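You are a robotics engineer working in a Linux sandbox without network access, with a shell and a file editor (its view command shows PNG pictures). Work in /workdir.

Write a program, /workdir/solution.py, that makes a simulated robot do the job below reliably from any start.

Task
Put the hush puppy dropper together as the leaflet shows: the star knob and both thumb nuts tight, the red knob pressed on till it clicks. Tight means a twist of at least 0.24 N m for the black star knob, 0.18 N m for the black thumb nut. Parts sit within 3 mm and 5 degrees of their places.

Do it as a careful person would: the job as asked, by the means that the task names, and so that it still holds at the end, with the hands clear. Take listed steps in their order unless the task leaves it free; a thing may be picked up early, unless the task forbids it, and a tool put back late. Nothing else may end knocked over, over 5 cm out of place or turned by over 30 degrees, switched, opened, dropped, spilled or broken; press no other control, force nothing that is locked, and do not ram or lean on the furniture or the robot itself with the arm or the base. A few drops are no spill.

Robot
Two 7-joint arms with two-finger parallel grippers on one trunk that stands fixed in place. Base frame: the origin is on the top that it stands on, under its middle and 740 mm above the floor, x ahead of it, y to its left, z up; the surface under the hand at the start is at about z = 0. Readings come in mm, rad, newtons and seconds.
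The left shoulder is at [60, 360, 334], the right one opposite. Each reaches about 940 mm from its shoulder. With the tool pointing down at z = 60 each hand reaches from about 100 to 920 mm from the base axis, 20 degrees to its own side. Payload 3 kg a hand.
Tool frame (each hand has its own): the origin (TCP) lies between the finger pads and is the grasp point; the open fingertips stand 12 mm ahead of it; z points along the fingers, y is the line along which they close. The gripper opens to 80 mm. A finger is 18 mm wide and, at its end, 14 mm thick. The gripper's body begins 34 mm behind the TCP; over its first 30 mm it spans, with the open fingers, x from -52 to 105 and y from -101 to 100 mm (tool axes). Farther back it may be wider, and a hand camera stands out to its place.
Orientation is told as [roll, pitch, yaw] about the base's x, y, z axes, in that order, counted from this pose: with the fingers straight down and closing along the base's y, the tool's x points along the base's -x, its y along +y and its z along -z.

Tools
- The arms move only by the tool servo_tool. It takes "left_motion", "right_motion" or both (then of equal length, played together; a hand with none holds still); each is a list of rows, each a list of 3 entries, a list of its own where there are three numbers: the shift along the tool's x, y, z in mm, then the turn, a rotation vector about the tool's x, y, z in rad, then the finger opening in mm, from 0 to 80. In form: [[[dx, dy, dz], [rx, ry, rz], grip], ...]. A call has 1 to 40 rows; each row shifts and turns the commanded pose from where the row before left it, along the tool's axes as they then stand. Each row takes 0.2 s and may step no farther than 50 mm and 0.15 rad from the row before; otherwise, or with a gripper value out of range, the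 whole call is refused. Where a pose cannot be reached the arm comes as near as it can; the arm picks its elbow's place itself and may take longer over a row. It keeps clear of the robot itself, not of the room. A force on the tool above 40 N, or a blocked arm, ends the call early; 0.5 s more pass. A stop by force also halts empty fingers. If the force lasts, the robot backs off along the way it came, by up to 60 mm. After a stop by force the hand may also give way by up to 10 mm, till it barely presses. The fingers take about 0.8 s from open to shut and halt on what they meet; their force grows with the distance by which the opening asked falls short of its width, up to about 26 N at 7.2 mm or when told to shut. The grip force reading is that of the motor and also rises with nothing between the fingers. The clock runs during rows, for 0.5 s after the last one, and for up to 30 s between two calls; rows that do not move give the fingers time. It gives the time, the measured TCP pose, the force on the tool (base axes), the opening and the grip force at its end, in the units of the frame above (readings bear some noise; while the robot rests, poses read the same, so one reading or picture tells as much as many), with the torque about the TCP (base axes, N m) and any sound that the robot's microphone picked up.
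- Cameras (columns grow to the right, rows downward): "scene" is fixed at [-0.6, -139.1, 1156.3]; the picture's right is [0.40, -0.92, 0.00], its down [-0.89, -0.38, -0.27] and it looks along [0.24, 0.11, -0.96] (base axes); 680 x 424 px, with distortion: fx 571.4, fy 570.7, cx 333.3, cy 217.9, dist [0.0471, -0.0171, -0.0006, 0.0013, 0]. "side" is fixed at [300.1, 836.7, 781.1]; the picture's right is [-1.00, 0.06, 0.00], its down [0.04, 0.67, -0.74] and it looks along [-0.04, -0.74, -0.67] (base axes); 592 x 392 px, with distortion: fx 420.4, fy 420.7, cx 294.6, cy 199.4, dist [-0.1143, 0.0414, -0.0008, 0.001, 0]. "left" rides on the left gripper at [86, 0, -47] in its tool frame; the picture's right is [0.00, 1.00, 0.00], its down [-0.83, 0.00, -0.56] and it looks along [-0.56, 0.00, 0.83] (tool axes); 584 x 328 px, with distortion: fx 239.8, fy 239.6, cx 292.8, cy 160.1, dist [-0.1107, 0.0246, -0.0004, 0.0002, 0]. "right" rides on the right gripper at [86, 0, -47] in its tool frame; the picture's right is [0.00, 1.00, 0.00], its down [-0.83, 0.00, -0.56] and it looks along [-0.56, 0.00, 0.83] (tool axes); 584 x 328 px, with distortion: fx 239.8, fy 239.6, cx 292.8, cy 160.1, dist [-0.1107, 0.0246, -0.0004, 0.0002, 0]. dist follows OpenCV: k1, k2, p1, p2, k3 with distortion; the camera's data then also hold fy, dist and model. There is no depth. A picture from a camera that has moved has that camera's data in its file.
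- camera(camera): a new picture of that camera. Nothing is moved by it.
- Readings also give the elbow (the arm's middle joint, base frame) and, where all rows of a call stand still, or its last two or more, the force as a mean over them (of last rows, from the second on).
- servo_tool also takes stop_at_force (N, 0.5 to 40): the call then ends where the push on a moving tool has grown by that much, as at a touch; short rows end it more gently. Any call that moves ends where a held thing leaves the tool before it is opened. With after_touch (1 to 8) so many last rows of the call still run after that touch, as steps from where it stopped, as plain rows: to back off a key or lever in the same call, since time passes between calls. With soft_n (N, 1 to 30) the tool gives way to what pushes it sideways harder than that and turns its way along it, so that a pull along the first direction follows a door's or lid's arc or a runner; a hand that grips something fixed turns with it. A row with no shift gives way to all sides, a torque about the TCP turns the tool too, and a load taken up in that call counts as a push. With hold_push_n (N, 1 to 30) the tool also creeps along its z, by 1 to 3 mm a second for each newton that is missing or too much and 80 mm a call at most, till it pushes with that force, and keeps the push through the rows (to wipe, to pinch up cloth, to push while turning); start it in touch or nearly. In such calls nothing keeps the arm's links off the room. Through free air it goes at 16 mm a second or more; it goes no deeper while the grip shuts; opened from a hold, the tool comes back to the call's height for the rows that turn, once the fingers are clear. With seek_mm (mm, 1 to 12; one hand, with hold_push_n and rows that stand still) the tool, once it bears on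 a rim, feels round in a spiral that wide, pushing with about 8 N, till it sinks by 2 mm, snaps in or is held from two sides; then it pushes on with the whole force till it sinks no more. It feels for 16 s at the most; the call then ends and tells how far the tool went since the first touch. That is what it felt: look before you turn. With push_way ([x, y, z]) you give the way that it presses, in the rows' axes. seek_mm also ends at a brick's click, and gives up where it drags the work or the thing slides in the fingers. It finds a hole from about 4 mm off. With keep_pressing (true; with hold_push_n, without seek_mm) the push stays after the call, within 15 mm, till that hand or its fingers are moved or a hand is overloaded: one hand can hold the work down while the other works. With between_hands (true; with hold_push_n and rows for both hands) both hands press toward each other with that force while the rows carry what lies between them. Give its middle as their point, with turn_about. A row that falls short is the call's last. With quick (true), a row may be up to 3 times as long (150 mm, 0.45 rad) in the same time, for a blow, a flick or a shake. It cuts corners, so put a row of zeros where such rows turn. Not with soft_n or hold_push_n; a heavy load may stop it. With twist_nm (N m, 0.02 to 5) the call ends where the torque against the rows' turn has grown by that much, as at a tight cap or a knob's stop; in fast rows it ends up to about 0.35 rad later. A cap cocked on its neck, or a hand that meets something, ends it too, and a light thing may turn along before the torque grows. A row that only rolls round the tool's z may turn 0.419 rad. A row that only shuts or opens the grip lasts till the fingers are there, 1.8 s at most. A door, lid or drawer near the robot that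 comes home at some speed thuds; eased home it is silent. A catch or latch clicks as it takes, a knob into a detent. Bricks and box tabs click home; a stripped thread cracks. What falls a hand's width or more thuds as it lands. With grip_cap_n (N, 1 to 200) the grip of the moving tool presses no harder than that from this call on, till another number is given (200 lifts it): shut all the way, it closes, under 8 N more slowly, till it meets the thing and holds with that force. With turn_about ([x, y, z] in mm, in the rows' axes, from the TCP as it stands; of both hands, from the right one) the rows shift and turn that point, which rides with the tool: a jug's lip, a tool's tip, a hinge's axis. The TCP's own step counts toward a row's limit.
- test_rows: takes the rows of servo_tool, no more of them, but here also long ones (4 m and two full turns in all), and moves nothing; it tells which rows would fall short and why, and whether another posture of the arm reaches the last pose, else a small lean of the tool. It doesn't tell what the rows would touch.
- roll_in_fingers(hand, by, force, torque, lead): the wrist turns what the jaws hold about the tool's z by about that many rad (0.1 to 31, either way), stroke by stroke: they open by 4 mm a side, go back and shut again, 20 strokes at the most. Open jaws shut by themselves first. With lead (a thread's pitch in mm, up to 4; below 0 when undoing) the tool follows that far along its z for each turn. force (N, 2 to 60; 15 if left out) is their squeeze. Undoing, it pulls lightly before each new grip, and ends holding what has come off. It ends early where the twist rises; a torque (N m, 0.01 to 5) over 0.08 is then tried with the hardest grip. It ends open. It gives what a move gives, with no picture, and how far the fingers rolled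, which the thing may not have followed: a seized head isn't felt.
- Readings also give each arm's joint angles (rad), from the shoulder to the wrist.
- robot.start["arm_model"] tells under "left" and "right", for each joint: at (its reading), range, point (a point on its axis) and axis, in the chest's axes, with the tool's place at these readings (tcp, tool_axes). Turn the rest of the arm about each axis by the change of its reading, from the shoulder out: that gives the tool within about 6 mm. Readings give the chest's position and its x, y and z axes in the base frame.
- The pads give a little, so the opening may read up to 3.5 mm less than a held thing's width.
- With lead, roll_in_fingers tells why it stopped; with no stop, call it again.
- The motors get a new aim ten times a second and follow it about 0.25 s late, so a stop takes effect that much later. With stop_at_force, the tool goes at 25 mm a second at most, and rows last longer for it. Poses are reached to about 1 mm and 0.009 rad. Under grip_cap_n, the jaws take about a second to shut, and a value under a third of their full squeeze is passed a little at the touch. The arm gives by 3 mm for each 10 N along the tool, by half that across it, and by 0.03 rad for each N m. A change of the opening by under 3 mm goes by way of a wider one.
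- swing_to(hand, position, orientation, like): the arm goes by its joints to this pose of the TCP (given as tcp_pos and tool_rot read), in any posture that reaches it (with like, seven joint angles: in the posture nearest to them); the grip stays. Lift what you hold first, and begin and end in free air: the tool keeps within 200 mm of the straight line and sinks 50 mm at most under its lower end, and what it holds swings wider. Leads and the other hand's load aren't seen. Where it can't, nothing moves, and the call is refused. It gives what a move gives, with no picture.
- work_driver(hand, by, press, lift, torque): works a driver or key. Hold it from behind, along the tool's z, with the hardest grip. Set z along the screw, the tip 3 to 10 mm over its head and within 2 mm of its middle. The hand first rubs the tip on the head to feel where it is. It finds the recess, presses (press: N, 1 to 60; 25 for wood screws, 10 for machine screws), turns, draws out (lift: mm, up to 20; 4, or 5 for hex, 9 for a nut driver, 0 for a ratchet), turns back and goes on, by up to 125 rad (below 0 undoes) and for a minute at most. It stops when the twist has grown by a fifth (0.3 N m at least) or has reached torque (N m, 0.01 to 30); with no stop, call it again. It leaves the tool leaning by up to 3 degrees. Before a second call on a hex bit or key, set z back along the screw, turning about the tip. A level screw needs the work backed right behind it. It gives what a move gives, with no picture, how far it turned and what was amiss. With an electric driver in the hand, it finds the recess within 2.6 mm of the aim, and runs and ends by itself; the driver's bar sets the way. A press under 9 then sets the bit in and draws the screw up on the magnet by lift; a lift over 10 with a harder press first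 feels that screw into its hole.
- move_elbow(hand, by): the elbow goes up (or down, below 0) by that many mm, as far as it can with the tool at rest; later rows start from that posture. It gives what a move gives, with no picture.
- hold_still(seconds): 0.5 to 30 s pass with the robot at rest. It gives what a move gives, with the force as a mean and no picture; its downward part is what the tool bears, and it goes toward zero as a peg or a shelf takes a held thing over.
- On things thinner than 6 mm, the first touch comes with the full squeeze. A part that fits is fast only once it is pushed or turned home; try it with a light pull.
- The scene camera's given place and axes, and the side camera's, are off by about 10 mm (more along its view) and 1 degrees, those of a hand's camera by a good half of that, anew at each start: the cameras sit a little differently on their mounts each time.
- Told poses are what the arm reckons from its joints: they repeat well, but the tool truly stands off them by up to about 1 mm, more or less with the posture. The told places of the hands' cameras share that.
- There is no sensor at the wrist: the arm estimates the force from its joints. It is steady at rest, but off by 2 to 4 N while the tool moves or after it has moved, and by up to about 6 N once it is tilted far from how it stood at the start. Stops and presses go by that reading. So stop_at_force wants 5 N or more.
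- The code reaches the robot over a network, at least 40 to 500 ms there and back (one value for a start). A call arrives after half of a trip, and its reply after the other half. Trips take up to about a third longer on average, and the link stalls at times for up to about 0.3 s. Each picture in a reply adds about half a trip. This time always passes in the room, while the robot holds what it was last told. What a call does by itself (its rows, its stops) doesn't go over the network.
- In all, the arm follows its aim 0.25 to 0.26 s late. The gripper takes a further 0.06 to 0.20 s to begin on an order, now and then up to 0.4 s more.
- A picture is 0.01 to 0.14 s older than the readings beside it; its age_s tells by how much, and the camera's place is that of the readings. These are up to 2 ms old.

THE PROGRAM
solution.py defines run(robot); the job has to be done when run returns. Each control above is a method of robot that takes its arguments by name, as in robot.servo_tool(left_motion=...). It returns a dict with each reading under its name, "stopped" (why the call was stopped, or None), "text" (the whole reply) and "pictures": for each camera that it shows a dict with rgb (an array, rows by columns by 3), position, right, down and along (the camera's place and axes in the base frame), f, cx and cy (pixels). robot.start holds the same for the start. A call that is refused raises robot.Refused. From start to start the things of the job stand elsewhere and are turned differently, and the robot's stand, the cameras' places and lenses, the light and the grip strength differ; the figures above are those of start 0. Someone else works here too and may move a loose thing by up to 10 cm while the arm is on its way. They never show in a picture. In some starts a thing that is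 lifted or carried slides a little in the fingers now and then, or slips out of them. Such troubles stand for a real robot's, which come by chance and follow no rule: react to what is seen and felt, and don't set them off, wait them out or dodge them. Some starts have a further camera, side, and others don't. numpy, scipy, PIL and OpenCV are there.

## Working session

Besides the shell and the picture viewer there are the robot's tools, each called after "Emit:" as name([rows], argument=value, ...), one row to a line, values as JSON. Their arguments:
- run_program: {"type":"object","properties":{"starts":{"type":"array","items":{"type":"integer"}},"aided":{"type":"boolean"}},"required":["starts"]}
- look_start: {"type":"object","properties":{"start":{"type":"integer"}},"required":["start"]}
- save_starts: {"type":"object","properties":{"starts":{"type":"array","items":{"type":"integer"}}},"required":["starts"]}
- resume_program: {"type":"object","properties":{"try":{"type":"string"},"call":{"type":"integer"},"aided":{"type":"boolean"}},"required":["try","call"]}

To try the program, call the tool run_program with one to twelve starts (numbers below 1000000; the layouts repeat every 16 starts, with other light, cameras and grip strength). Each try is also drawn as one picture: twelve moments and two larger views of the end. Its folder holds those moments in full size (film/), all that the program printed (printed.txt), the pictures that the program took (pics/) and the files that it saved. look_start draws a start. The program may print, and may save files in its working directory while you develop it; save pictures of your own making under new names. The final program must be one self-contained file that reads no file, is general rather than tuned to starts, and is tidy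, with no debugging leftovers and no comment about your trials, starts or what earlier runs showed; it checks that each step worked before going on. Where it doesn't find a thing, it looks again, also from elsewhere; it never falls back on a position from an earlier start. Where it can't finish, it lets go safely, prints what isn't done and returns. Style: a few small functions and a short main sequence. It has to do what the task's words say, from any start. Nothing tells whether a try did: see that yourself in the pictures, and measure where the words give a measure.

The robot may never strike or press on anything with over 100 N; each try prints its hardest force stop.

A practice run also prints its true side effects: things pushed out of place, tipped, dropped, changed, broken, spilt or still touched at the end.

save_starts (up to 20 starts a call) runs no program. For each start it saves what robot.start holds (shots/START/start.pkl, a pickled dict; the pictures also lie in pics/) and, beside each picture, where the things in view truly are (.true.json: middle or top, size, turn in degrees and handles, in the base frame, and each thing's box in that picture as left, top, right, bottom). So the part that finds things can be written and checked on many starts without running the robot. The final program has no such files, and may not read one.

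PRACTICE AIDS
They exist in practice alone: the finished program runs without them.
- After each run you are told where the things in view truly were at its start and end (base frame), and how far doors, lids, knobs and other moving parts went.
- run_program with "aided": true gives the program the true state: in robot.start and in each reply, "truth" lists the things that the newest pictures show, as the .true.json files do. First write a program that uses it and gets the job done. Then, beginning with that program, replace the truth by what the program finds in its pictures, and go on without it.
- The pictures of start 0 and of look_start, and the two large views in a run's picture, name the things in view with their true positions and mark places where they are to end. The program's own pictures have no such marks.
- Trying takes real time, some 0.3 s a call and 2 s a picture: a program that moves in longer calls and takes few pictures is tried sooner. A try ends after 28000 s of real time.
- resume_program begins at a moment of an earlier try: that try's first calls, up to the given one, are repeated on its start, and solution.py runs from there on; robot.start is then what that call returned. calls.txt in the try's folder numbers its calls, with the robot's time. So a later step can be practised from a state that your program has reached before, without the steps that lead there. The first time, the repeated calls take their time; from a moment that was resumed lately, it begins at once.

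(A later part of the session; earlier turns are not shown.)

```bash
cd /workdir && cat src/70_work*
```

```text
# ---------------------------------------------------------------- the work

def view_pose(x, y, heading, slant, distance=390):
    """The tool pose from which the camera looks at a place on the table, slanted towards the heading."""
    pose = turn(heading * Z) @ turn((0.6 - slant) * Y) @ DOWN
    return shift((x, y, 0) - apply(pose @ MOUNT, distance * Z)) @ pose


SURVEY = {
    "left": [(330, 480, 0, 0), (320, 560, 1.3, 0.35), (330, 250, 0.9, 0.3), (450, 150, -0.3, 0.5),
             (400, 480, -0.7, 0.3), (400, 400, -1.6, 0), (200, 100, -1, 0), (230, 150, -2.8, 0.6)],
    "right": [(330, -360, 0, 0), (370, -335, -1, 0.38), (450, -80, 0.3, 0.5), (420, -250, 1.6, 0),
              (200, 0, 1, 0), (280, 230, 1.6, 0.45), (260, -160, 2.8, 0.6)],
}

# A part goes to a place in the frame of the part that bears it. It enters the assembly at one height
# above that place and is let go at another, from which it falls, is screwed down or is pressed home.
Step = namedtuple("Step", "kind bearer place entry release")
STEPS = [
    Step("cup", "stand", (0, 0, 16), 5, 0),
    Step("arm", "stand", (0, 0, 88), 16, 0),
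    Step("star knob", "stand", (0, 105, 104), 13, 8),
    Step("nozzle", "arm", (0, 0, -18), 34, 0),
    Step("ring", "nozzle", (0, 0, 42), 14, 15),
    Step("hopper", "arm", (0, 0, 29), 15, 0),
    Step("plunger", "hopper", (0, 0, -12), 75, 0),
    Step("spring", "plunger", (0, 0, 60), 68, 8),
    Step("bridge", "hopper", (0, 0, 80), 37, 0),
    Step("thumb nut", "hopper", (70, 0, 90), 13, 5),
    Step("thumb nut", "hopper", (-70, 0, 90), 13, 5),
    Step("red knob", "plunger", (0, 0, 116), 12, 1),
]
# A thread's pitch, the hand's height over the seat and its stroke, and a twist in N m safely above the one asked for.
Thread = namedtuple("Thread", "pitch height stroke twist")
THREADS = {"star knob": Thread(1.5, 24, 1.2 * np.pi, 0.45), "thumb nut": Thread(1.0, 18, 4 / 3 * np.pi, 0.35)}
TRIES = 8


class Workshop:
    """The robot at work."""

    def __init__(self, robot):
        readings = dict(robot.start)
        self.arms, self.room = [Arm(robot, side, readings) for side in ("left", "right")], Room()
        self.planner = Planner(self.arms, self.room)
        self.travel, self.random = self.planner.travel, np.random.default_rng(0)
        self.step, self.taken_at = STEPS[0], None

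    def tour(self, arm, poses):
        views = []
        for pose in poses:
            try:
                self.travel(arm, pose)
                views.append(arm.look())
            except Setback as setback:
                print(f"A view was left out: {setback}")
        return views

    def survey(self):
        """Looks over the whole table, from other places each time, and finds the parts that are still needed."""
        room, views = self.room, []
        for arm in self.arms:
            scatter = np.multiply((25, 25, 0.2, 0.05), arm.mount is not MOUNT)
            seen = self.tour(arm, [view_pose(*self.random.normal(view, scatter)) for view in SURVEY[arm.side]])
            if arm.mount is MOUNT:
                arm.mount = calibrate(seen)
                print("mount", arm.side, arm.mount[:3, 3]); keep("mount", arm.side, arm.mount)  # dev
            views += [View(view.picture, view.tool, view.opening, arm.mount) for view in seen]
        self.follow_stand(views)
        earlier, room.loose = room.loose, []
        self.find_missing(views)
        for part in earlier:
            if self.lacking(part.kind) and not overlap(part, room.things()):
                room.loose.append(part)
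        self.add_pegs()
        room.chart(views)

    def lacking(self, kind):
        needed = ["stand"] + [step.kind for step in STEPS]
        return needed.count(kind) - sum(part.kind == kind for part in self.room.things())

    def follow_stand(self, views):
        """Finds the assembly anew if it is no longer where it was."""
        seated = self.room.seated
        if seated and support(seated, views) < 0.3:
            changes = [np.eye(4)] + [stand.pose @ inverse(seated[0].pose) for _, stand in find("stand", views, [])]
            best = max(changes, key=lambda change: support([part.moved(change) for part in seated], views))
            print("follow stand", support(seated, views), best[:3, 3])  # dev
            for part in seated:
                part.pose = best @ part.pose

    def find_missing(self, views):
        room = self.room
        for kind in LOOKS:
            for _ in range(self.lacking(kind)):
                matches = find(kind, views, room.loose + room.seated)
                matches += [(0.8 * score, part) for score, part in self.find_on_seat(kind, views, room.seated)]
                for score, part in sorted(matches, key=lambda found: -found[0])[:1]:
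                    print("found", kind, "%.2f" % score, versus(part))  # dev
                    if score > 0.72 * LOOKS[kind].sure:
                        (room.seated if kind == "stand" else room.loose).append(part)

    def find_on_seat(self, kind, views, others):
        """Poses on or just over its place that the part now being fitted could have, each with its likeness."""
        if kind != self.step.kind or not self.room.seated:
            return []
        seats = [self.seat(self.step, height) for height in {0, self.step.release}]
        turns = angles(20)[:4] if kind == "star knob" else [0]
        parts = [settle(Part(kind, seat @ turn(angle * Z)), views, others) for seat, angle in product(seats, turns)]
        return [(likeness(part, views, others), part) for part in parts if self.sits(part, self.step.release)]

    def sits(self, part, height):
        """Whether this is the part being fitted and on its place, or not much more than this height above it."""
        seats = self.seat(self.step) @ spins(part.kind)
        x, y, z = part.centre - apply(seats[norm(seats - part.pose, axis=(1, 2)).argmin()], part.shape.centre)
        highest = 3.5 + height * (part.kind != "ring")
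        return part.kind == self.step.kind and np.hypot(x, y) < 4 and -4 < z < highest and lean(part.pose) < 0.17

    def add_pegs(self):
        """The yellow pegs hardly show on their board, so they are placed by the parts that sit on them."""
        origins = {part.kind: part.pose[:3, 3] for part in self.room.loose}
        if not self.room.fixtures and {"ring", "plunger"} <= set(origins):
            x, y, _ = origins["plunger"] - origins["ring"]
            if abs(np.hypot(x, y) - np.hypot(85, 80)) < 5:
                heading = np.arctan2(y, x) - np.arctan2(80, 85)
                self.room.fixtures.append(Part("pegs", shift((*origins["ring"][:2], 8)) @ turn(heading * Z)))

    def next_step(self, kind):
        return [step for step in STEPS if step.kind == kind][sum(part.kind == kind for part in self.room.seated)]

    def bearer(self, step):
        return next((part for part in self.room.seated if part.kind == step.bearer), None)

    def seat(self, step, height=0):
        base = self.bearer(step).pose if self.bearer(step) else self.seat(self.next_step(step.bearer))
        return base @ shift(step.place + height * Z)

    def look_round(self, arm, spread):
        """Pictures from both sides of the hand's pose, and last from the pose itself."""
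        home, views = arm.pose, []
        sideways = unit(home[:3, 1] * (1, 1, 0))
        for way in (sideways, -sideways, np.cross(sideways, Z), np.cross(Z, sideways)):
            goal = shift(spread * (way + 0.3 * Z)) @ home
            if len(views) < 2 and self.planner.is_free(arm, goal):
                arm.glide(goal)
                views.append(arm.look())
        arm.glide(home)
        return views + [arm.look()]

    def approach(self, step, avoid):
        """Brings a hand close to a loose part and measures it there; gives it and, if it needs one, a plan."""
        for tolerance in (1.5, 2.5, 4, 6):
            if not any(part.kind == step.kind for part in self.room.loose):
                self.survey()
            part = next((part for part in self.room.loose if part.kind == step.kind), None)
            if part is None:
                raise Setback(f"the {step.kind} is not to be seen")
            if self.sits(part, step.release):
                return part, None
            plan = self.planner.choose(part, self.seat(step, step.release), avoid)
            if not plan.cost < BLOCKED:
                self.room.loose.remove(part)
                raise Setback(f"no hand can get at the {part.kind}")
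            avoid.append(plan)
            plan.arm.opening = 80.0
            self.travel(plan.arm, plan.pose @ plan.grasp @ shift(-STAND_OFF * Z))
            views, others = self.look_round(plan.arm, 60), self.room.things(part)
            seen = settle(Part(part.kind, plan.pose), views, others, (10, 6, 4, 3, 2))
            print("seen", part.kind, "%.2f" % likeness(seen, views, others), seen.centre - part.centre, versus(seen)); keep("seen", seen.kind, seen.pose)  # dev
            if likeness(seen, views, others) < 0.65 * LOOKS[part.kind].sure:
                self.room.loose.remove(part)
                self.find_missing(views)
            else:
                moved, part.pose = norm(seen.skin - Part(part.kind, plan.pose).skin, axis=1).max(), seen.pose
                if moved < (6 if plan.cost < 6 else tolerance):
                    return part, plan
            avoid.pop()
        raise Setback(f"the {step.kind} is not where it seemed to be")

    def take_hold(self, part, plan):
        arm, hold, tool = plan.arm, plan.hold, part.pose @ plan.grasp
        if not arm.can_follow(tool):
            raise Setback(f"the {part.kind} is out of reach")
        arm.hold, arm.opening = hold, hold.opening
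        arm.glide(tool @ shift(-35 * Z), step=12)
        touched = arm.feel(tool @ shift(-8 * Z)) or arm.feel(tool)
        if touched and norm(arm.pose - tool) > hold.shortfall:
            raise Setback(f"the fingers met something on their way to the {part.kind}")
        print("at grasp", (inverse(tool) @ arm.pose)[:3, 3])  # dev
        arm.grip(0)
        print("gripped", arm.width, arm.reading("grasp_force"), arm.reading("ft_force"))  # dev
        if not arm.has_hold():
            raise Setback(f"the fingers missed the {part.kind}")
        arm.load = part.moved(shift(-(inverse(arm.pose) @ tool)[1, 3] * Y) @ inverse(arm.pose))
        self.room.loose.remove(part)
        self.taken_at, arm.readings["sounds"] = part.pose, ""

    def let_go(self, arm):
        """Opens the fingers and backs off."""
        if arm.load:
            self.room.loose.insert(0, arm.load.moved(arm.pose))
        arm.load = None
        arm.grip(arm.hold.opening)
        arm.hold = None
        arm.glide(arm.pose @ shift(-np.clip(CEILING - arm.pose[2, 3], 0, STAND_OFF) * Z), step=12)
        arm.opening = 80.0

    def put_down(self, arm):
        """Sets the held part on a free spot from which it can be fitted."""
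        part, step = arm.load.moved(arm.pose), self.next_step(arm.load.kind)
        _, fitter = self.planner.fitter(part, self.seat(step, step.release))
        [cost], [target] = self.planner.resting(arm, arm.hold, inverse(arm.load.pose)[None], part, fitter)
        print("put down", cost, target[:3, 3], np.degrees(lean(target)))  # dev
        if not cost < BLOCKED:
            target = self.taken_at
        self.travel(arm, shift(50 * Z) @ target @ inverse(arm.load.pose))
        self.measure_load(arm, arm.look())
        arm.glide(shift(20 * Z) @ target @ inverse(arm.load.pose), step=10)
        arm.feel(shift(-4 * Z) @ target @ inverse(arm.load.pose), 5)
        self.let_go(arm)

    def free_hands(self):
        for arm in self.arms:
            if arm.load:
                self.put_down(arm)
            elif arm.hold:
                self.let_go(arm)

    @staticmethod
    def measure_load(arm, view):
        """Measures how the part sits in the fingers; the grasp's own figure is trusted unless it has slid."""
        views = [View(view.picture, np.eye(4), view.opening, arm.mount)]
        load = arm.load.moved(fit([arm.load], views, (5, 0.5, 5, 0.01, 0.2, 0.01), reaches=(14, 9, 6, 4, 3)))
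        print("load loose", load.centre - arm.load.centre, np.degrees(turn_vector(load.pose @ inverse(arm.load.pose))), "%.2f -> %.2f" % (support([arm.load], views), support([load], views)), versus(load.moved(arm.pose)))  # dev
        if norm(load.skin - arm.load.skin, axis=1).max() < 2:
            load = arm.load.moved(fit([arm.load], views, (0.5, 0.3, 0.3, 0.005, 0.015, 0.005), reaches=(5, 3, 3)))
        keep("load", load.kind, arm.pose @ load.pose, arm.pose @ arm.load.pose)  # dev
        arm.load = load

    def adjust(self, parts, views, slack, reaches=(4, 3, 2)):
        """Corrects the poses of parts that move as one."""
        change = fit(parts, views, slack, [other for other in self.room.things() if other not in parts], reaches)
        print("  adjust", parts[0].kind, len(parts), apply(change, parts[-1].centre) - parts[-1].centre, "%.2f" % support([p.moved(change) for p in parts], views, [other for other in self.room.things() if other not in parts]), versus(parts[0].moved(change)))  # dev
        for part in parts:
            part.pose = change @ part.pose

    def measure_assembly(self, step, views):
        """Measures the whole assembly, then the part that bears this step, as the parts have some play."""
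        self.adjust(self.room.seated, views, (5, 5, 2, 1e-4, 1e-4, 0.05), (8, 5, 3, 2))
        self.follow_stand(views)
        slack = (2, 2, 0.3, 0.05, 0.05, 1e-4) if step.bearer == "plunger" else (0.7, 0.7, 0.2, 1e-4, 1e-4, 0.01)
        self.adjust([self.bearer(step)], views, slack)
        keep("assembly", [(p.kind, p.pose) for p in self.room.seated])  # dev

    def insert(self, arm, step):
        """Lowers the held part onto its place."""
        seat = self.seat(step, step.release)
        [cost], [target] = self.planner.seating(arm, arm.hold, inverse(arm.load.pose)[None], seat)
        if not cost < BLOCKED:
            raise Setback(f"the {step.kind} cannot be seated as it is held")

        def above(height):
            return self.seat(step, height) @ inverse(seat) @ target @ inverse(arm.load.pose)

        def is_in():
            print("felt", (arm.pose - above(0))[:3, 3], arm.reading("ft_force"))  # dev
            return (arm.pose - above(step.release))[2, 3] < 4.5

        self.travel(arm, above(step.entry + 40))
        for _ in range(3):
            views = self.look_round(arm, 45)
            self.measure_load(arm, views[-1])
            self.measure_assembly(step, views)
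            arm.glide(above(step.entry + 14), step=15)
            arm.glide(above(step.entry + 6), step=4)
            arm.feel(above(step.release - 3))
            if not is_in():
                arm.push(10, seek_mm=3)
            if is_in():
                return
            arm.glide(shift((above(step.entry + 40) - arm.pose)[2, 3] * Z) @ arm.pose, step=8)
        raise Setback(f"the {step.kind} does not go in")

    def inspect(self, arm, step, part, height=0):
        """Looks whether a part sits on its place, or at most at this height above it."""
        views, others = self.look_round(arm, 50), self.room.things(part)
        self.measure_assembly(step, views)
        seen = settle(part, views, others)
        matches = [(likeness(seen, views, others), seen)] + self.find_on_seat(part.kind, views, others)
        score, seen = max(matches, key=lambda found: found[0] + 0.05 * self.sits(found[1], height))
        part.pose = seen.pose
        print("seated", part.kind, (part.pose - self.seat(step))[:3, 3], "%.2f" % score, versus(part)); keep("seated", part.kind, part.pose)  # dev
        return score > 0.45 * LOOKS[part.kind].sure and self.sits(part, height)

    def lift(self, part, plan):
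        self.take_hold(part, plan)
        plan.arm.glide(shift(50 * Z) @ plan.arm.pose, step=10)
        self.measure_load(plan.arm, plan.arm.look())

    def make_room(self, step, avoid):
        """Moves a part away that this step's part would shut in; tells whether there was none."""
        coming = Part(step.kind, self.seat(step))
        for part in self.room.loose:
            near = part.kind != step.kind and norm((part.centre - coming.centre)[:2]) < 220
            if near and self.planner.access(part, coming) > self.planner.access(part) + 2.5:
                print("make room", part.kind, part.centre)  # dev
                self.room.loose.sort(key=lambda other: other is not part)
                self.lift(*self.approach(self.next_step(part.kind), avoid))
                return False
        return True

    def place(self, step, avoid):
        """Takes the step's part one move nearer to its place; tells whether it is there."""
        part, plan = self.approach(step, avoid)
        if not plan:
            self.room.loose.remove(part)
            self.room.seated.append(part)
            return True
        arm = plan.arm
        if part.kind == "ring" and any(norm(part.centre - pegs.pose[:3, 3]) < 15 for pegs in self.room.fixtures):
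            # The peg inside the ring leaves the fingers only its very edge, so it is first moved to a level spot.
            way = self.planner.short_hop(plan, part)
            self.take_hold(part, plan)
            avoid.pop()
            arm.glide(*way, step=10)
            self.let_go(arm)
            return False
        self.lift(part, plan)
        avoid.pop()
        if not plan.direct:
            return False
        self.insert(arm, step)
        self.let_go(arm)
        if not self.inspect(arm, step, self.room.loose[0], step.release):
            raise Setback(f"the {step.kind} does not sit right")
        self.room.seated.append(self.room.loose.pop(0))
        return True

    def tighten(self, step):
        """Screws the part that was placed last down, stroke by stroke, until it resists with the wanted twist."""
        part, thread, hold, seat = self.room.seated[-1], THREADS[step.kind], usual_hold(step.kind), self.seat(step)
        grasps = hold.grasps[0][hold.grasps[1] < 0.01]
        grasps[:, 2, 3] = thread.height
        tools = shift(seat[:3, 3]) @ turn(turn_vector(part.pose) * Z) @ spins(part.kind) @ grasps[:, None]
        arm, start = self.planner.handiest(tools.reshape(-1, 4, 4), thread.stroke / 2)
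        axis, period, snug = apply(inverse(start), seat[:3, 3]), 2 * np.pi / len(spins(part.kind)), False
        arm.opening = hold.opening
        self.travel(arm, shift(40 * Z) @ start)
        arm.hold = hold
        if arm.feel(start) and norm(arm.pose - start) > 3:
            raise Setback(f"the fingers met something on their way to the {part.kind}")
        for _ in range(24):
            arm.grip(0)
            probe("shut", arm, part)  # dev
            if not arm.has_hold():
                raise Setback(f"the fingers missed the {part.kind}")
            if snug and arm.roll(1.0, thread.pitch, axis, 0.05, twist_nm=thread.twist):
                probe("tight", arm, part)  # dev
                self.let_go(arm)
                return self.inspect(arm, step, part)
            snug = not snug and arm.roll(thread.stroke, thread.pitch, axis, twist_nm=0.25)
            probe(f"turn {bool(snug)}", arm, part)  # dev
            arm.grip(hold.opening)
            angle = (turn_vector(inverse(start) @ arm.pose)[2] + 1) % (2 * np.pi) - 1
            back = period * round(angle / period)
            arm.roll(-back, thread.pitch, axis)
            arm.glide(start @ turn((angle - back) * Z, axis))
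        raise Setback(f"the {part.kind} does not get tight")

    def press_home(self, step):
        """Presses the knob down with the shut fingers, harder and harder, until it clicks."""
        part = self.room.seated[-1]
        arm, top = self.planner.handiest(shift((*part.centre[:2], self.seat(step, 50)[2, 3])) @ spins(part.kind) @ DOWN)
        self.travel(arm, shift(45 * Z) @ top)
        arm.grip(0)
        arm.glide(shift(12 * Z) @ top, step=10)
        arm.feel(shift(-6 * Z) @ top)
        probe("touch", arm, part)  # dev
        for force in (12, 18, 24, 30):
            if "click" not in arm.sounds:
                arm.push(force, 10)
                probe(f"press {force} {arm.sounds}", arm, part)  # dev
        for _ in range(6):
            if "click" not in arm.sounds:
                arm.call("servo_tool", **{f"{arm.side}_motion": [[[0, 0, 0.5], [0, 0, 0], 0]] * 2})
                probe(f"press more {arm.sounds}", arm, part)  # dev
        arm.glide(shift(45 * Z) @ top, step=10)
        arm.opening = 80.0
        return self.inspect(arm, step, part) and "click" in arm.sounds

    def persist(self, action, step, *more):
        """Repeats an action until it has worked."""
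        for _ in range(TRIES):
            try:
                self.free_hands()
                if action(step, *more):
                    return
            except Setback as setback:
                print(f"Setback with the {step.kind}: {setback}")
        raise Setback(f"the {step.kind} could not be fitted")

    def find_stand(self, _step):
        if not self.room.seated:
            self.survey()
        return bool(self.room.seated)

    def assemble(self, step):
        self.step = step
        self.persist(self.find_stand, step)
        if step.kind in ("arm", "hopper"):
            self.persist(self.make_room, step, [])
        self.persist(self.place, step, [])
        if step.kind in THREADS:
            self.persist(self.tighten, step)
        elif step.kind == "red knob":
            self.persist(self.press_home, step)

    def stand_clear(self):
        """Puts down what is still held and takes the hands away from the work."""
        try:
            self.free_hands()
            for arm in self.arms:
                self.planner.park(arm)
        except Setback as setback:
            print(f"The hands are not parked: {setback}")


def run(robot):
    workshop, to_do = Workshop(robot), list(STEPS)
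    try:
        while to_do:
            workshop.assemble(to_do[0])
            to_do.pop(0)
        print("The dropper is assembled.")
    except Setback as setback:
        print(f"Stopped, as {setback}. Not done: {', '.join(step.kind for step in to_do)}.")
    workshop.stand_clear()
```

```bash
cd /workdir && cat dev/ed.py dev/lib.py dev/spy.py dev/truth.py; cat dev/L; cat build.sh; cat dev/all.sh; ls; ls runs 2>/dev/null | tail -30
```

```text
def sub(f,a,b):
    f='/workdir/'+f; s=open(f).read(); assert s.count(a)==1,(f,a,s.count(a)); open(f,'w').write(s.replace(a,b))
def between(f,a,b,new):
    f='/workdir/'+f; s=open(f).read(); i=s.index(a); j=s.index(b,i) if b else len(s); open(f,'w').write(s[:i]+new+s[j:])
import glob,pickle,sys,json,time,os
sys.path.insert(0,'/workdir/dev')
for _f in sorted(glob.glob('/workdir/src/*.py')): exec(compile(open(_f).read(),_f,'exec'))
from mont import mont
np.set_printoptions(precision=2,suppress=True,linewidth=200)
exec(open('/workdir/dev/truth.py').read())
def toolpose(st,h): return frame(Rotation.from_euler('xyz',st[h+'_tool_rot']).as_matrix(),st[h+'_tcp_pos'])@DOWN
def campose(p): return frame(Rotation.from_matrix(np.column_stack([p['right'],p['down'],p['along']])).as_matrix(),p['position'])
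def calls(run):
    f=open(f'/workdir/runs/{run}/calls.pkl','rb'); out=[]
    while True:
        try: out.append(pickle.load(f))
        except Exception: return out
def rawviews(run,cam=False,most=999):
    C=calls(run); fs=[f for f in sorted(glob.glob(f'/workdir/runs/{run}/pics/*.png'),key=lambda f:int(f.split('/')[-1].split('_')[0])) if '/000_' not in f]
    fs=fs[-sum(n=='camera' for n,k,r in C):]
    V=[]
    for i,(n,k,r) in enumerate(C):
        if isinstance(r,dict) and 'left_tcp_pos' in r: st=r
        if n=='camera' and len(V)<most:
            h=k['camera']; p=dict(r['pictures'][h]); f=fs.pop(0); assert h in f; p['rgb']=cv2.imread(f)[...,::-1].copy()
            v=View(p,campose(p)@inverse(MOUNT) if cam else toolpose(st,h),st[h+'_gripper_width'],MOUNT); v.side=h; v.call=i; V.append(v)
    return V
def loadviews(run,cam=False,n=14):
    V=rawviews(run,cam); fn=f'/workdir/runs/{run}/mount{int(cam)}.pkl'
    if os.path.exists(fn): M=pickle.load(open(fn,'rb'))
    else:
        M={h:calibrate([v for v in V[:15] if v.side==h][:n]) for h in {v.side for v in V}}
        pickle.dump(M,open(fn,'wb'))
    out=[]
    for v in V:
        w=View(v.picture,v.tool,v.opening,M[v.side]); w.side=v.side; w.call=v.call; out.append(w)
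    return out
def overlay(v,parts,others=(),size=300,margin=1.15,crop=None):
    px=v.project(np.concatenate([p.skin for p in (crop or parts)])); c=(px.min(0)+px.max(0))/2; r=min(max(np.ptp(px,axis=0).max()/2*margin,12),300); s=size/2/r
    M=np.array([[s,0,size/2-s*c[0]],[0,s,size/2-s*c[1]]])
    im=cv2.warpAffine((255*(v.rgb/255.)**.75).astype(np.uint8),M,(size,size),flags=cv2.INTER_CUBIC)
    for p in parts:
        for q in v.outline(p,[*parts,*others])[1]: cv2.circle(im,tuple(np.round((q*s+M[:,2])*8).astype(int).tolist()),6,(0,255,0),-1,cv2.LINE_AA,3)
    return im
def shottruth(start):
    T={}
    for f in glob.glob(f'/workdir/shots/*/pics/*.true.json'):
        if int(f.split('/')[3])%16==start%16:
            for t in json.load(open(f))['things']:
                if 'centre' in t and not any(n==t['name'] and norm(np.subtract(c,t['centre']))<12 for n,c in T): T[t['name'],tuple(t['centre'])]=t
    return list(T.values())
def desc(P):
    return f"{P[:3,3].round(1)} lean {np.degrees(lean(P)):.1f} yaw {np.degrees(np.arctan2(P[1,0],P[0,0])):.1f}"
def keeps(run):
    f=open(f'/workdir/runs/{run}/keep.pkl','rb'); out=[]
    while True:
        try: out.append(pickle.load(f))
        except Exception: return out
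def runviews(run,lo=0,hi=1e9):
    """views of a harness run between two call numbers, with the run's own mounts"""
    C=calls(run); M={k[2]:k[3] for k in keeps(run) if k[1]=='mount'}
    fs=[f for f in sorted(glob.glob(f'/workdir/runs/{run}/pics/*.png'),key=lambda f:int(f.split('/')[-1].split('_')[0])) if '/000_' not in f]
    fs=fs[-sum(n=='camera' for n,k,r in C):]; V=[]
    for i,(n,k,r) in enumerate(C):
        if 'left_tcp_pos' in r: st=r
        if n=='camera':
            f=fs.pop(0); h=k['camera']
            if lo<=i<=hi:
                p=dict(r['pictures'][h]); p['rgb']=cv2.imread(f)[...,::-1].copy(); v=View(p,toolpose(st,h),st[h+'_gripper_width'],M[h]); v.side=h; v.call=i; v.truth=truthparts(r.get('truth',[])); V.append(v)
    return V


# ---- dev harness
import pickle as _pk, time as _tm, traceback as _tb, builtins as _bi
np.set_printoptions(precision=2, suppress=True, linewidth=220)
_LF = None
_NOW = [0, 0.0]
def print(*a):
    global _LF
    if _LF is None: _LF = open('log.txt', 'w')
    _LF.write(f'[{_NOW[0]} {_NOW[1]:.0f}] ' + ' '.join(map(str, a)) + '\n'); _LF.flush()
import os as _os
_START = int(_os.getcwd().split('start')[-1].split('_')[0]) if 'start' in _os.getcwd() else 0
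FACTOR = (1.6, 2.2)[_START % 2]
_CK = _pk.load(open(RESUME, 'rb')) if 'RESUME' in globals() else None
_LAST = {}
def _watch(r):
    for t in r['truth']:
        if 'centre' not in t or 'left_tcp_pos' not in r: continue
        c = np.array(t['centre'], float); n = t['name']; near = min(norm(c - r[h + '_tcp_pos']) for h in ('left', 'right'))
        old = _LAST.setdefault(n, [])
        if 'nut' in n: continue
        if not old: old.append(c)
        i = int(np.argmin([norm(c - o) for o in old]))
        if norm(c - old[i]) > 5 and near > 75: print('MOVED', n, old[i], '->', c, 'tilt', t.get('tilt'), 'hand', round(near))
        if norm(c - old[i]) > 5: old[i] = c
_STEP = [0]
def _assemble(self, step, _f=Workshop.assemble):
    i = _STEP[0]; _STEP[0] += 1
    if _CK and i == 0:
        for arm, m in zip(self.arms, _CK['mounts']): arm.mount = m
        for k, v in _CK['room'].items(): setattr(self.room, k, [Part(*p) for p in v] if isinstance(v, list) else v)
    elif i == 0: self.survey()
    if _CK and i < _CK['step'] or i in globals().get('SKIP', ()): return
    _pk.dump(dict(step=i, call=_NOW[0], mounts=[a.mount for a in self.arms], readings={k: v for k, v in self.arms[0].readings.items() if k != 'pictures'},
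                  room={k: [(p.kind, p.pose) for p in v] if isinstance(v, list) else v for k, v in vars(self.room).items()}), open(f'ck{i}.pkl', 'wb'))
    print('=====', i, step.kind); _f(self, step)
Workshop.assemble = _assemble
class _Spy:
    def __init__(s, robot):
        s._r = robot; s.start = {**(_CK['readings'] if _CK else {}), **robot.start}; s.Refused = robot.Refused; s._f = open('calls.pkl', 'wb'); s.truth = robot.start.get('truth')
        s._put('start', {}, robot.start)
    def _put(s, name, k, r):
        if isinstance(r, dict):
            if r.get('truth'):
                _watch(r); s.truth = r['truth']; names = {t['name'] for t in s.truth}; _TRUTH[0] = [t for t in (_TRUTH[0] or []) if t['name'] not in names] + s.truth
            r = dict(r); r['pictures'] = {c: {a: b for a, b in p.items() if a != 'rgb'} for c, p in r.get('pictures', {}).items()}
        _pk.dump((name, k, r), s._f); s._f.flush()
    def __getattr__(s, name):
        def f(**k):
            _NOW[0] += 1
            if _NOW[1] > globals().get('LIMIT', 2600): raise RuntimeError('dev time limit')
            try: r = getattr(s._r, name)(**k)
            except s.Refused as e:
                _NOW[0] -= 1; print('REFUSED', name, str(e)[:90], np.round(k.get('position', 0))); raise
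            _NOW[1] = r.get('time_s', _NOW[1])
            if r.get('stopped'): print('STOP', name, r['stopped'][:150])
            for key in r:
                if key == 'heard' or 'leant' in key: print('NOTE', key, r[key])
            s._put(name, k, r); return r
        return f
def run(robot, _run=run):
    t, c = _tm.time(), _tm.process_time()
    try: _run(_Spy(robot))
    except Exception: print(_tb.format_exc()); _bi.print(_tb.format_exc()[-100:])
    import resource
    print('END wall', round(_tm.time() - t), 'cpu', round(_tm.process_time() - c), 'MB', resource.getrusage(0).ru_maxrss // 1024)

_NAMES={'dropper stand':'stand','white drip cup':'cup','hopper arm':'arm','white nozzle':'nozzle','red sealing ring':'ring','batter hopper':'hopper','valve plunger':'plunger','valve spring':'spring','teal bridge':'bridge','black star knob':'star knob','black thumb nut':'thumb nut','red lift knob':'red knob'}
_MID={'stand':(0,35,58.5),'arm':(0,49.5,22),'cup':(0,0,13),'nozzle':(0,0,28),'ring':(0,0,2.5),'hopper':(0,0,51.5),'plunger':(0,0,64),'spring':(0,0,16.2),'bridge':(0,0,5),'star knob':(0,0,14),'thumb nut':(0,0,7),'red knob':(0,0,18.6)}
def truthparts(things):
    out=[]
    for t in things:
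        if t['name'] in _NAMES:
            k=_NAMES[t['name']]; p=Part(k,shift(t['centre'])@turn(Z*np.radians(t.get('yaw',0)))@shift(-np.array(_MID[k]))); p.tilt=t.get('tilt',0); p.mid=np.array(t['centre'],float); out.append(p)
    return out
_TRUTH=[None]
def versus(part):
    s=f"at {part.pose[:3,3].round(1)} lean {np.degrees(lean(part.pose)):.1f}"
    P=[p for p in truthparts(_TRUTH[0] or []) if p.kind==part.kind]
    if P:
        m=apply(part.pose,_MID[part.kind]); p=min(P,key=lambda p:norm(p.mid-m)); s+=f" | err {(m-p.mid).round(1)} tilt {p.tilt:.0f}"
    return s
def said(reply):
    return ' / '.join(l for l in reply['text'].split('\n') if not l.startswith(('left','right','chest','time_s')))[:400]
def keep(*a):
    if '_NOW' in globals():
        with open('keep.pkl','ab') as f: _pk.dump((_NOW[0],*a),f)
def probe(tag,arm,part):
    P=[t for t in _TRUTH[0] or [] if _NAMES.get(t['name'])==part.kind]
    t=min(P,key=lambda t:norm(t['centre']-part.centre)) if P else {}
    H=[(t['yaw'],t['tilt']) for t in _TRUTH[0] or [] if t['name'] in('batter hopper',)]
    print('P',tag,arm.pose[:3,3],'q7 %.2f'%arm.reading('joint angles')[6],'yaw %.0f'%np.degrees(arm.reading('tool_rot')[2]),'w',arm.width,arm.reading('ft_force'),arm.reading('wrist_torque')[2],'|',*[t.get(k) for k in('centre','yaw','tilt')],*H)
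def staircase(arm,part,grasp):
    about=inverse(grasp)[:3,3]
    for T in globals().get('STAIRS',(0.45,)):
        arm.grip(arm.hold.opening); arm.roll(arm.reading('joint angles')[6]-0.5,0,about); arm.grip(0); probe('pre',arm,part)
        stop=arm.roll(1.0,0,about,0.05,twist_nm=T); probe(f'T {T} {bool(stop)}',arm,part)
#!/bin/bash
# dev/L RUN FROM [TO] [width] : compact log of steps
sed -n "/===== $2 /,/===== ${3:-99} /p" /workdir/runs/$1/log.txt | grep '^\[' | grep -v -e 'at grasp' -e '\] assembly' -e 'MOVED black th' -e 'as much as was' -e '\] hover' | sed 's/  */ /g; s/\[ /[/g; s/ \]/]/g' | cut -c1-${4:-150}
#!/bin/bash
# ./build.sh -> final (dev lines stripped); ./build.sh dev [extra files] -> with harness
cd /workdir
if [ "$1" = dev ]; then shift; cat src/*.py "$@" dev/truth.py dev/spy.py > solution.py; else cat src/*.py | grep -v '# dev$' > solution.py; fi
python3 -c "import ast;ast.parse(open('solution.py').read())"; wc -l solution.py
export OMP_NUM_THREADS=1 OPENBLAS_NUM_THREADS=1; cd /workdir
python3 $1 015_start{2,6,8,10,14,11} 008_start13 007_start0 > /tmp/o1 2>&1 & python3 $1 007_start{1,3,5,7,9,12,15} 020_start4 > /tmp/o2 2>&1; wait; cat /tmp/o1 /tmp/o2 | uniq
build.sh
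dev
pics
runs
shots
solution.py
src
start0
tab.py
v
017_start0
017_start10
017_start12
017_start2
017_start3
017_start5
017_start6
017_start8
018_start2
019_start2
020_start1
020_start11
020_start13
020_start14
020_start15
020_start2
020_start4
020_start5
020_start8
020_start9
021_start16
021_start17
021_start19
021_start20
021_start22
021_start23
021_start25
021_start27
021_start28
021_start30
```

```bash
cd /workdir && cat dev/fake.py
```

```text
# kinematic end-to-end test without pictures: fake.py RUNS
NOMAIN=1
exec(open('/workdir/dev/plan.py').read())
class Fake:
    class Refused(Exception): pass
    def __init__(s,w): s.w=w; s.A={a.side:a for a in w.arms}; s.t=0; s.worst=[]
    def put(s,h,P,g=None,q=None):
        a=s.A[h]; q=a.postures(P[None])[0] if q is None else [q]; r={f'{h}_tcp_pos':P[:3,3],f'{h}_tool_rot':Rotation.from_matrix((P@DOWN)[:3,:3]).as_euler('xyz'),f'{h}_joint angles':q[0],'stopped':None,'text':''}
        if g is not None: r[f'{h}_gripper_width']=max(g,a.hold.width if a.hold else 0)
        return r
    def servo_tool(s,**k):
        h='left' if 'left_motion' in k else 'right'; a=s.A[h]; P=a.pose; W=[P]
        for d,r,g in k[h+'_motion']:
            assert norm(d)<=50 and (norm(r)<=.15 or abs(r[2])<=.419 and norm(r[:2])==0); P=P@shift(d)@turn(r); W.append(P)
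        s.t+=.2*len(W)+.9; Q=a.track(np.array(W)[None],a.joints)[0]; s.check(a,W,Q); return s.put(h,P,g,Q[-1])
    def check(s,a,W,Q):
        W=np.array(W)[1:]; Q=Q[1:]; st=s.w.planner.strain(a,Q); e=a.elbow_edge(Q).min(); sp=a.spare_angles(Q).min(0); err=norm((a.chain(Q)[0]-W)[:,:3,3],axis=1).max()
        if st.max()>=BLOCKED or sp.min()<.101 or err>3: s.worst.append(f"strain {a.side} {W[st.argmax(),:3,3].round()} {st.max():.0f} edge {e:.0f} q{sp.argmin()+1} {sp.min():.2f} err {err:.0f}")
    def swing_to(s,hand,position,orientation,like):
        P=frame(Rotation.from_euler('xyz',orientation).as_matrix(),position)@DOWN; s.t+=2.5; a=s.A[hand]; Q=np.linspace(a.joints,like,15); W=a.chain(Q)[0]; s.check(a,W,Q)
        if (d:=np.ptp(W[:,:3,3],axis=0)).max()>60: s.worst.append(f"swing strays {d.round()}")
        return s.put(hand,P,None,np.array(like))
    def test_rows(s,**k): assert len(list(k.values())[0])<=40; return {'text':'every row is in reach'}
def fakeshop(run):
    w=shop(run); f=Fake(w)
    for a in w.arms: a.robot=f; a.look=lambda:None
    w.look_round=lambda *a:[None]; w.measure_load=w.measure_assembly=lambda *a:None
    def inspect(arm,step,part,hi=0): 
        seats=w.seat(step)@spins(part.kind); part.pose=seats[norm(seats-part.pose,axis=(1,2)).argmin()]; return True
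    w.inspect=inspect; w.tighten=w.press_home=lambda *a:True
    go=w.let_go
    def let_go(arm):
        had=arm.load; go(arm)
        if had and 0.05<lean((p:=w.room.loose[0]).pose)<0.9:
            p.pose=shift((*p.centre[:2],p.skin[:,2].min()-.5))
    w.let_go=let_go
    feel=Arm.feel
    return w,f
settle=lambda part,*a:part; likeness=lambda *a:1; versus=lambda p:''
Arm.feel=lambda s,goal,force=6:bool(s.follow([shift((4 if force==5 else 3)*Z)@goal if s.load else goal],25))
def show(*a):
    t=' '.join(map(str,a))
    if t.startswith('choose') and float(a[3].split()[1])>7 or t.startswith('cruise') and float(a[3])>3 or t.startswith(("Setback","A view","make room")): builtins.print('  ',t[:150])
if __name__=='__main__' and 'NOFAKE' not in globals():
  for run in sys.argv[1:]:
    w,f=fakeshop(run); T=time.time(); print=show; builtins.print(run)
    for a in w.arms: a.readings.update(f.put(a.side,view_pose(*SURVEY[a.side][-1]) if a.side=='right' else PARKS['left']))
    for step in STEPS:
        TRIES=5
        try: w.assemble(step)
        except Setback as e:
            builtins.print('   FAILED',step.kind); w.room.seated.append(Part(step.kind,w.seat(step)))
            if any(a.load for a in w.arms):
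                for a in w.arms: a.load=a.hold=None
            else: w.room.loose.remove(next(p for p in w.room.loose if p.kind==step.kind))
        if f.worst: builtins.print('  ',step.kind,f.worst[:2]); f.worst=[]
    builtins.print('   sim %.0f cpu %.0f'%(f.t,time.time()-T))
```

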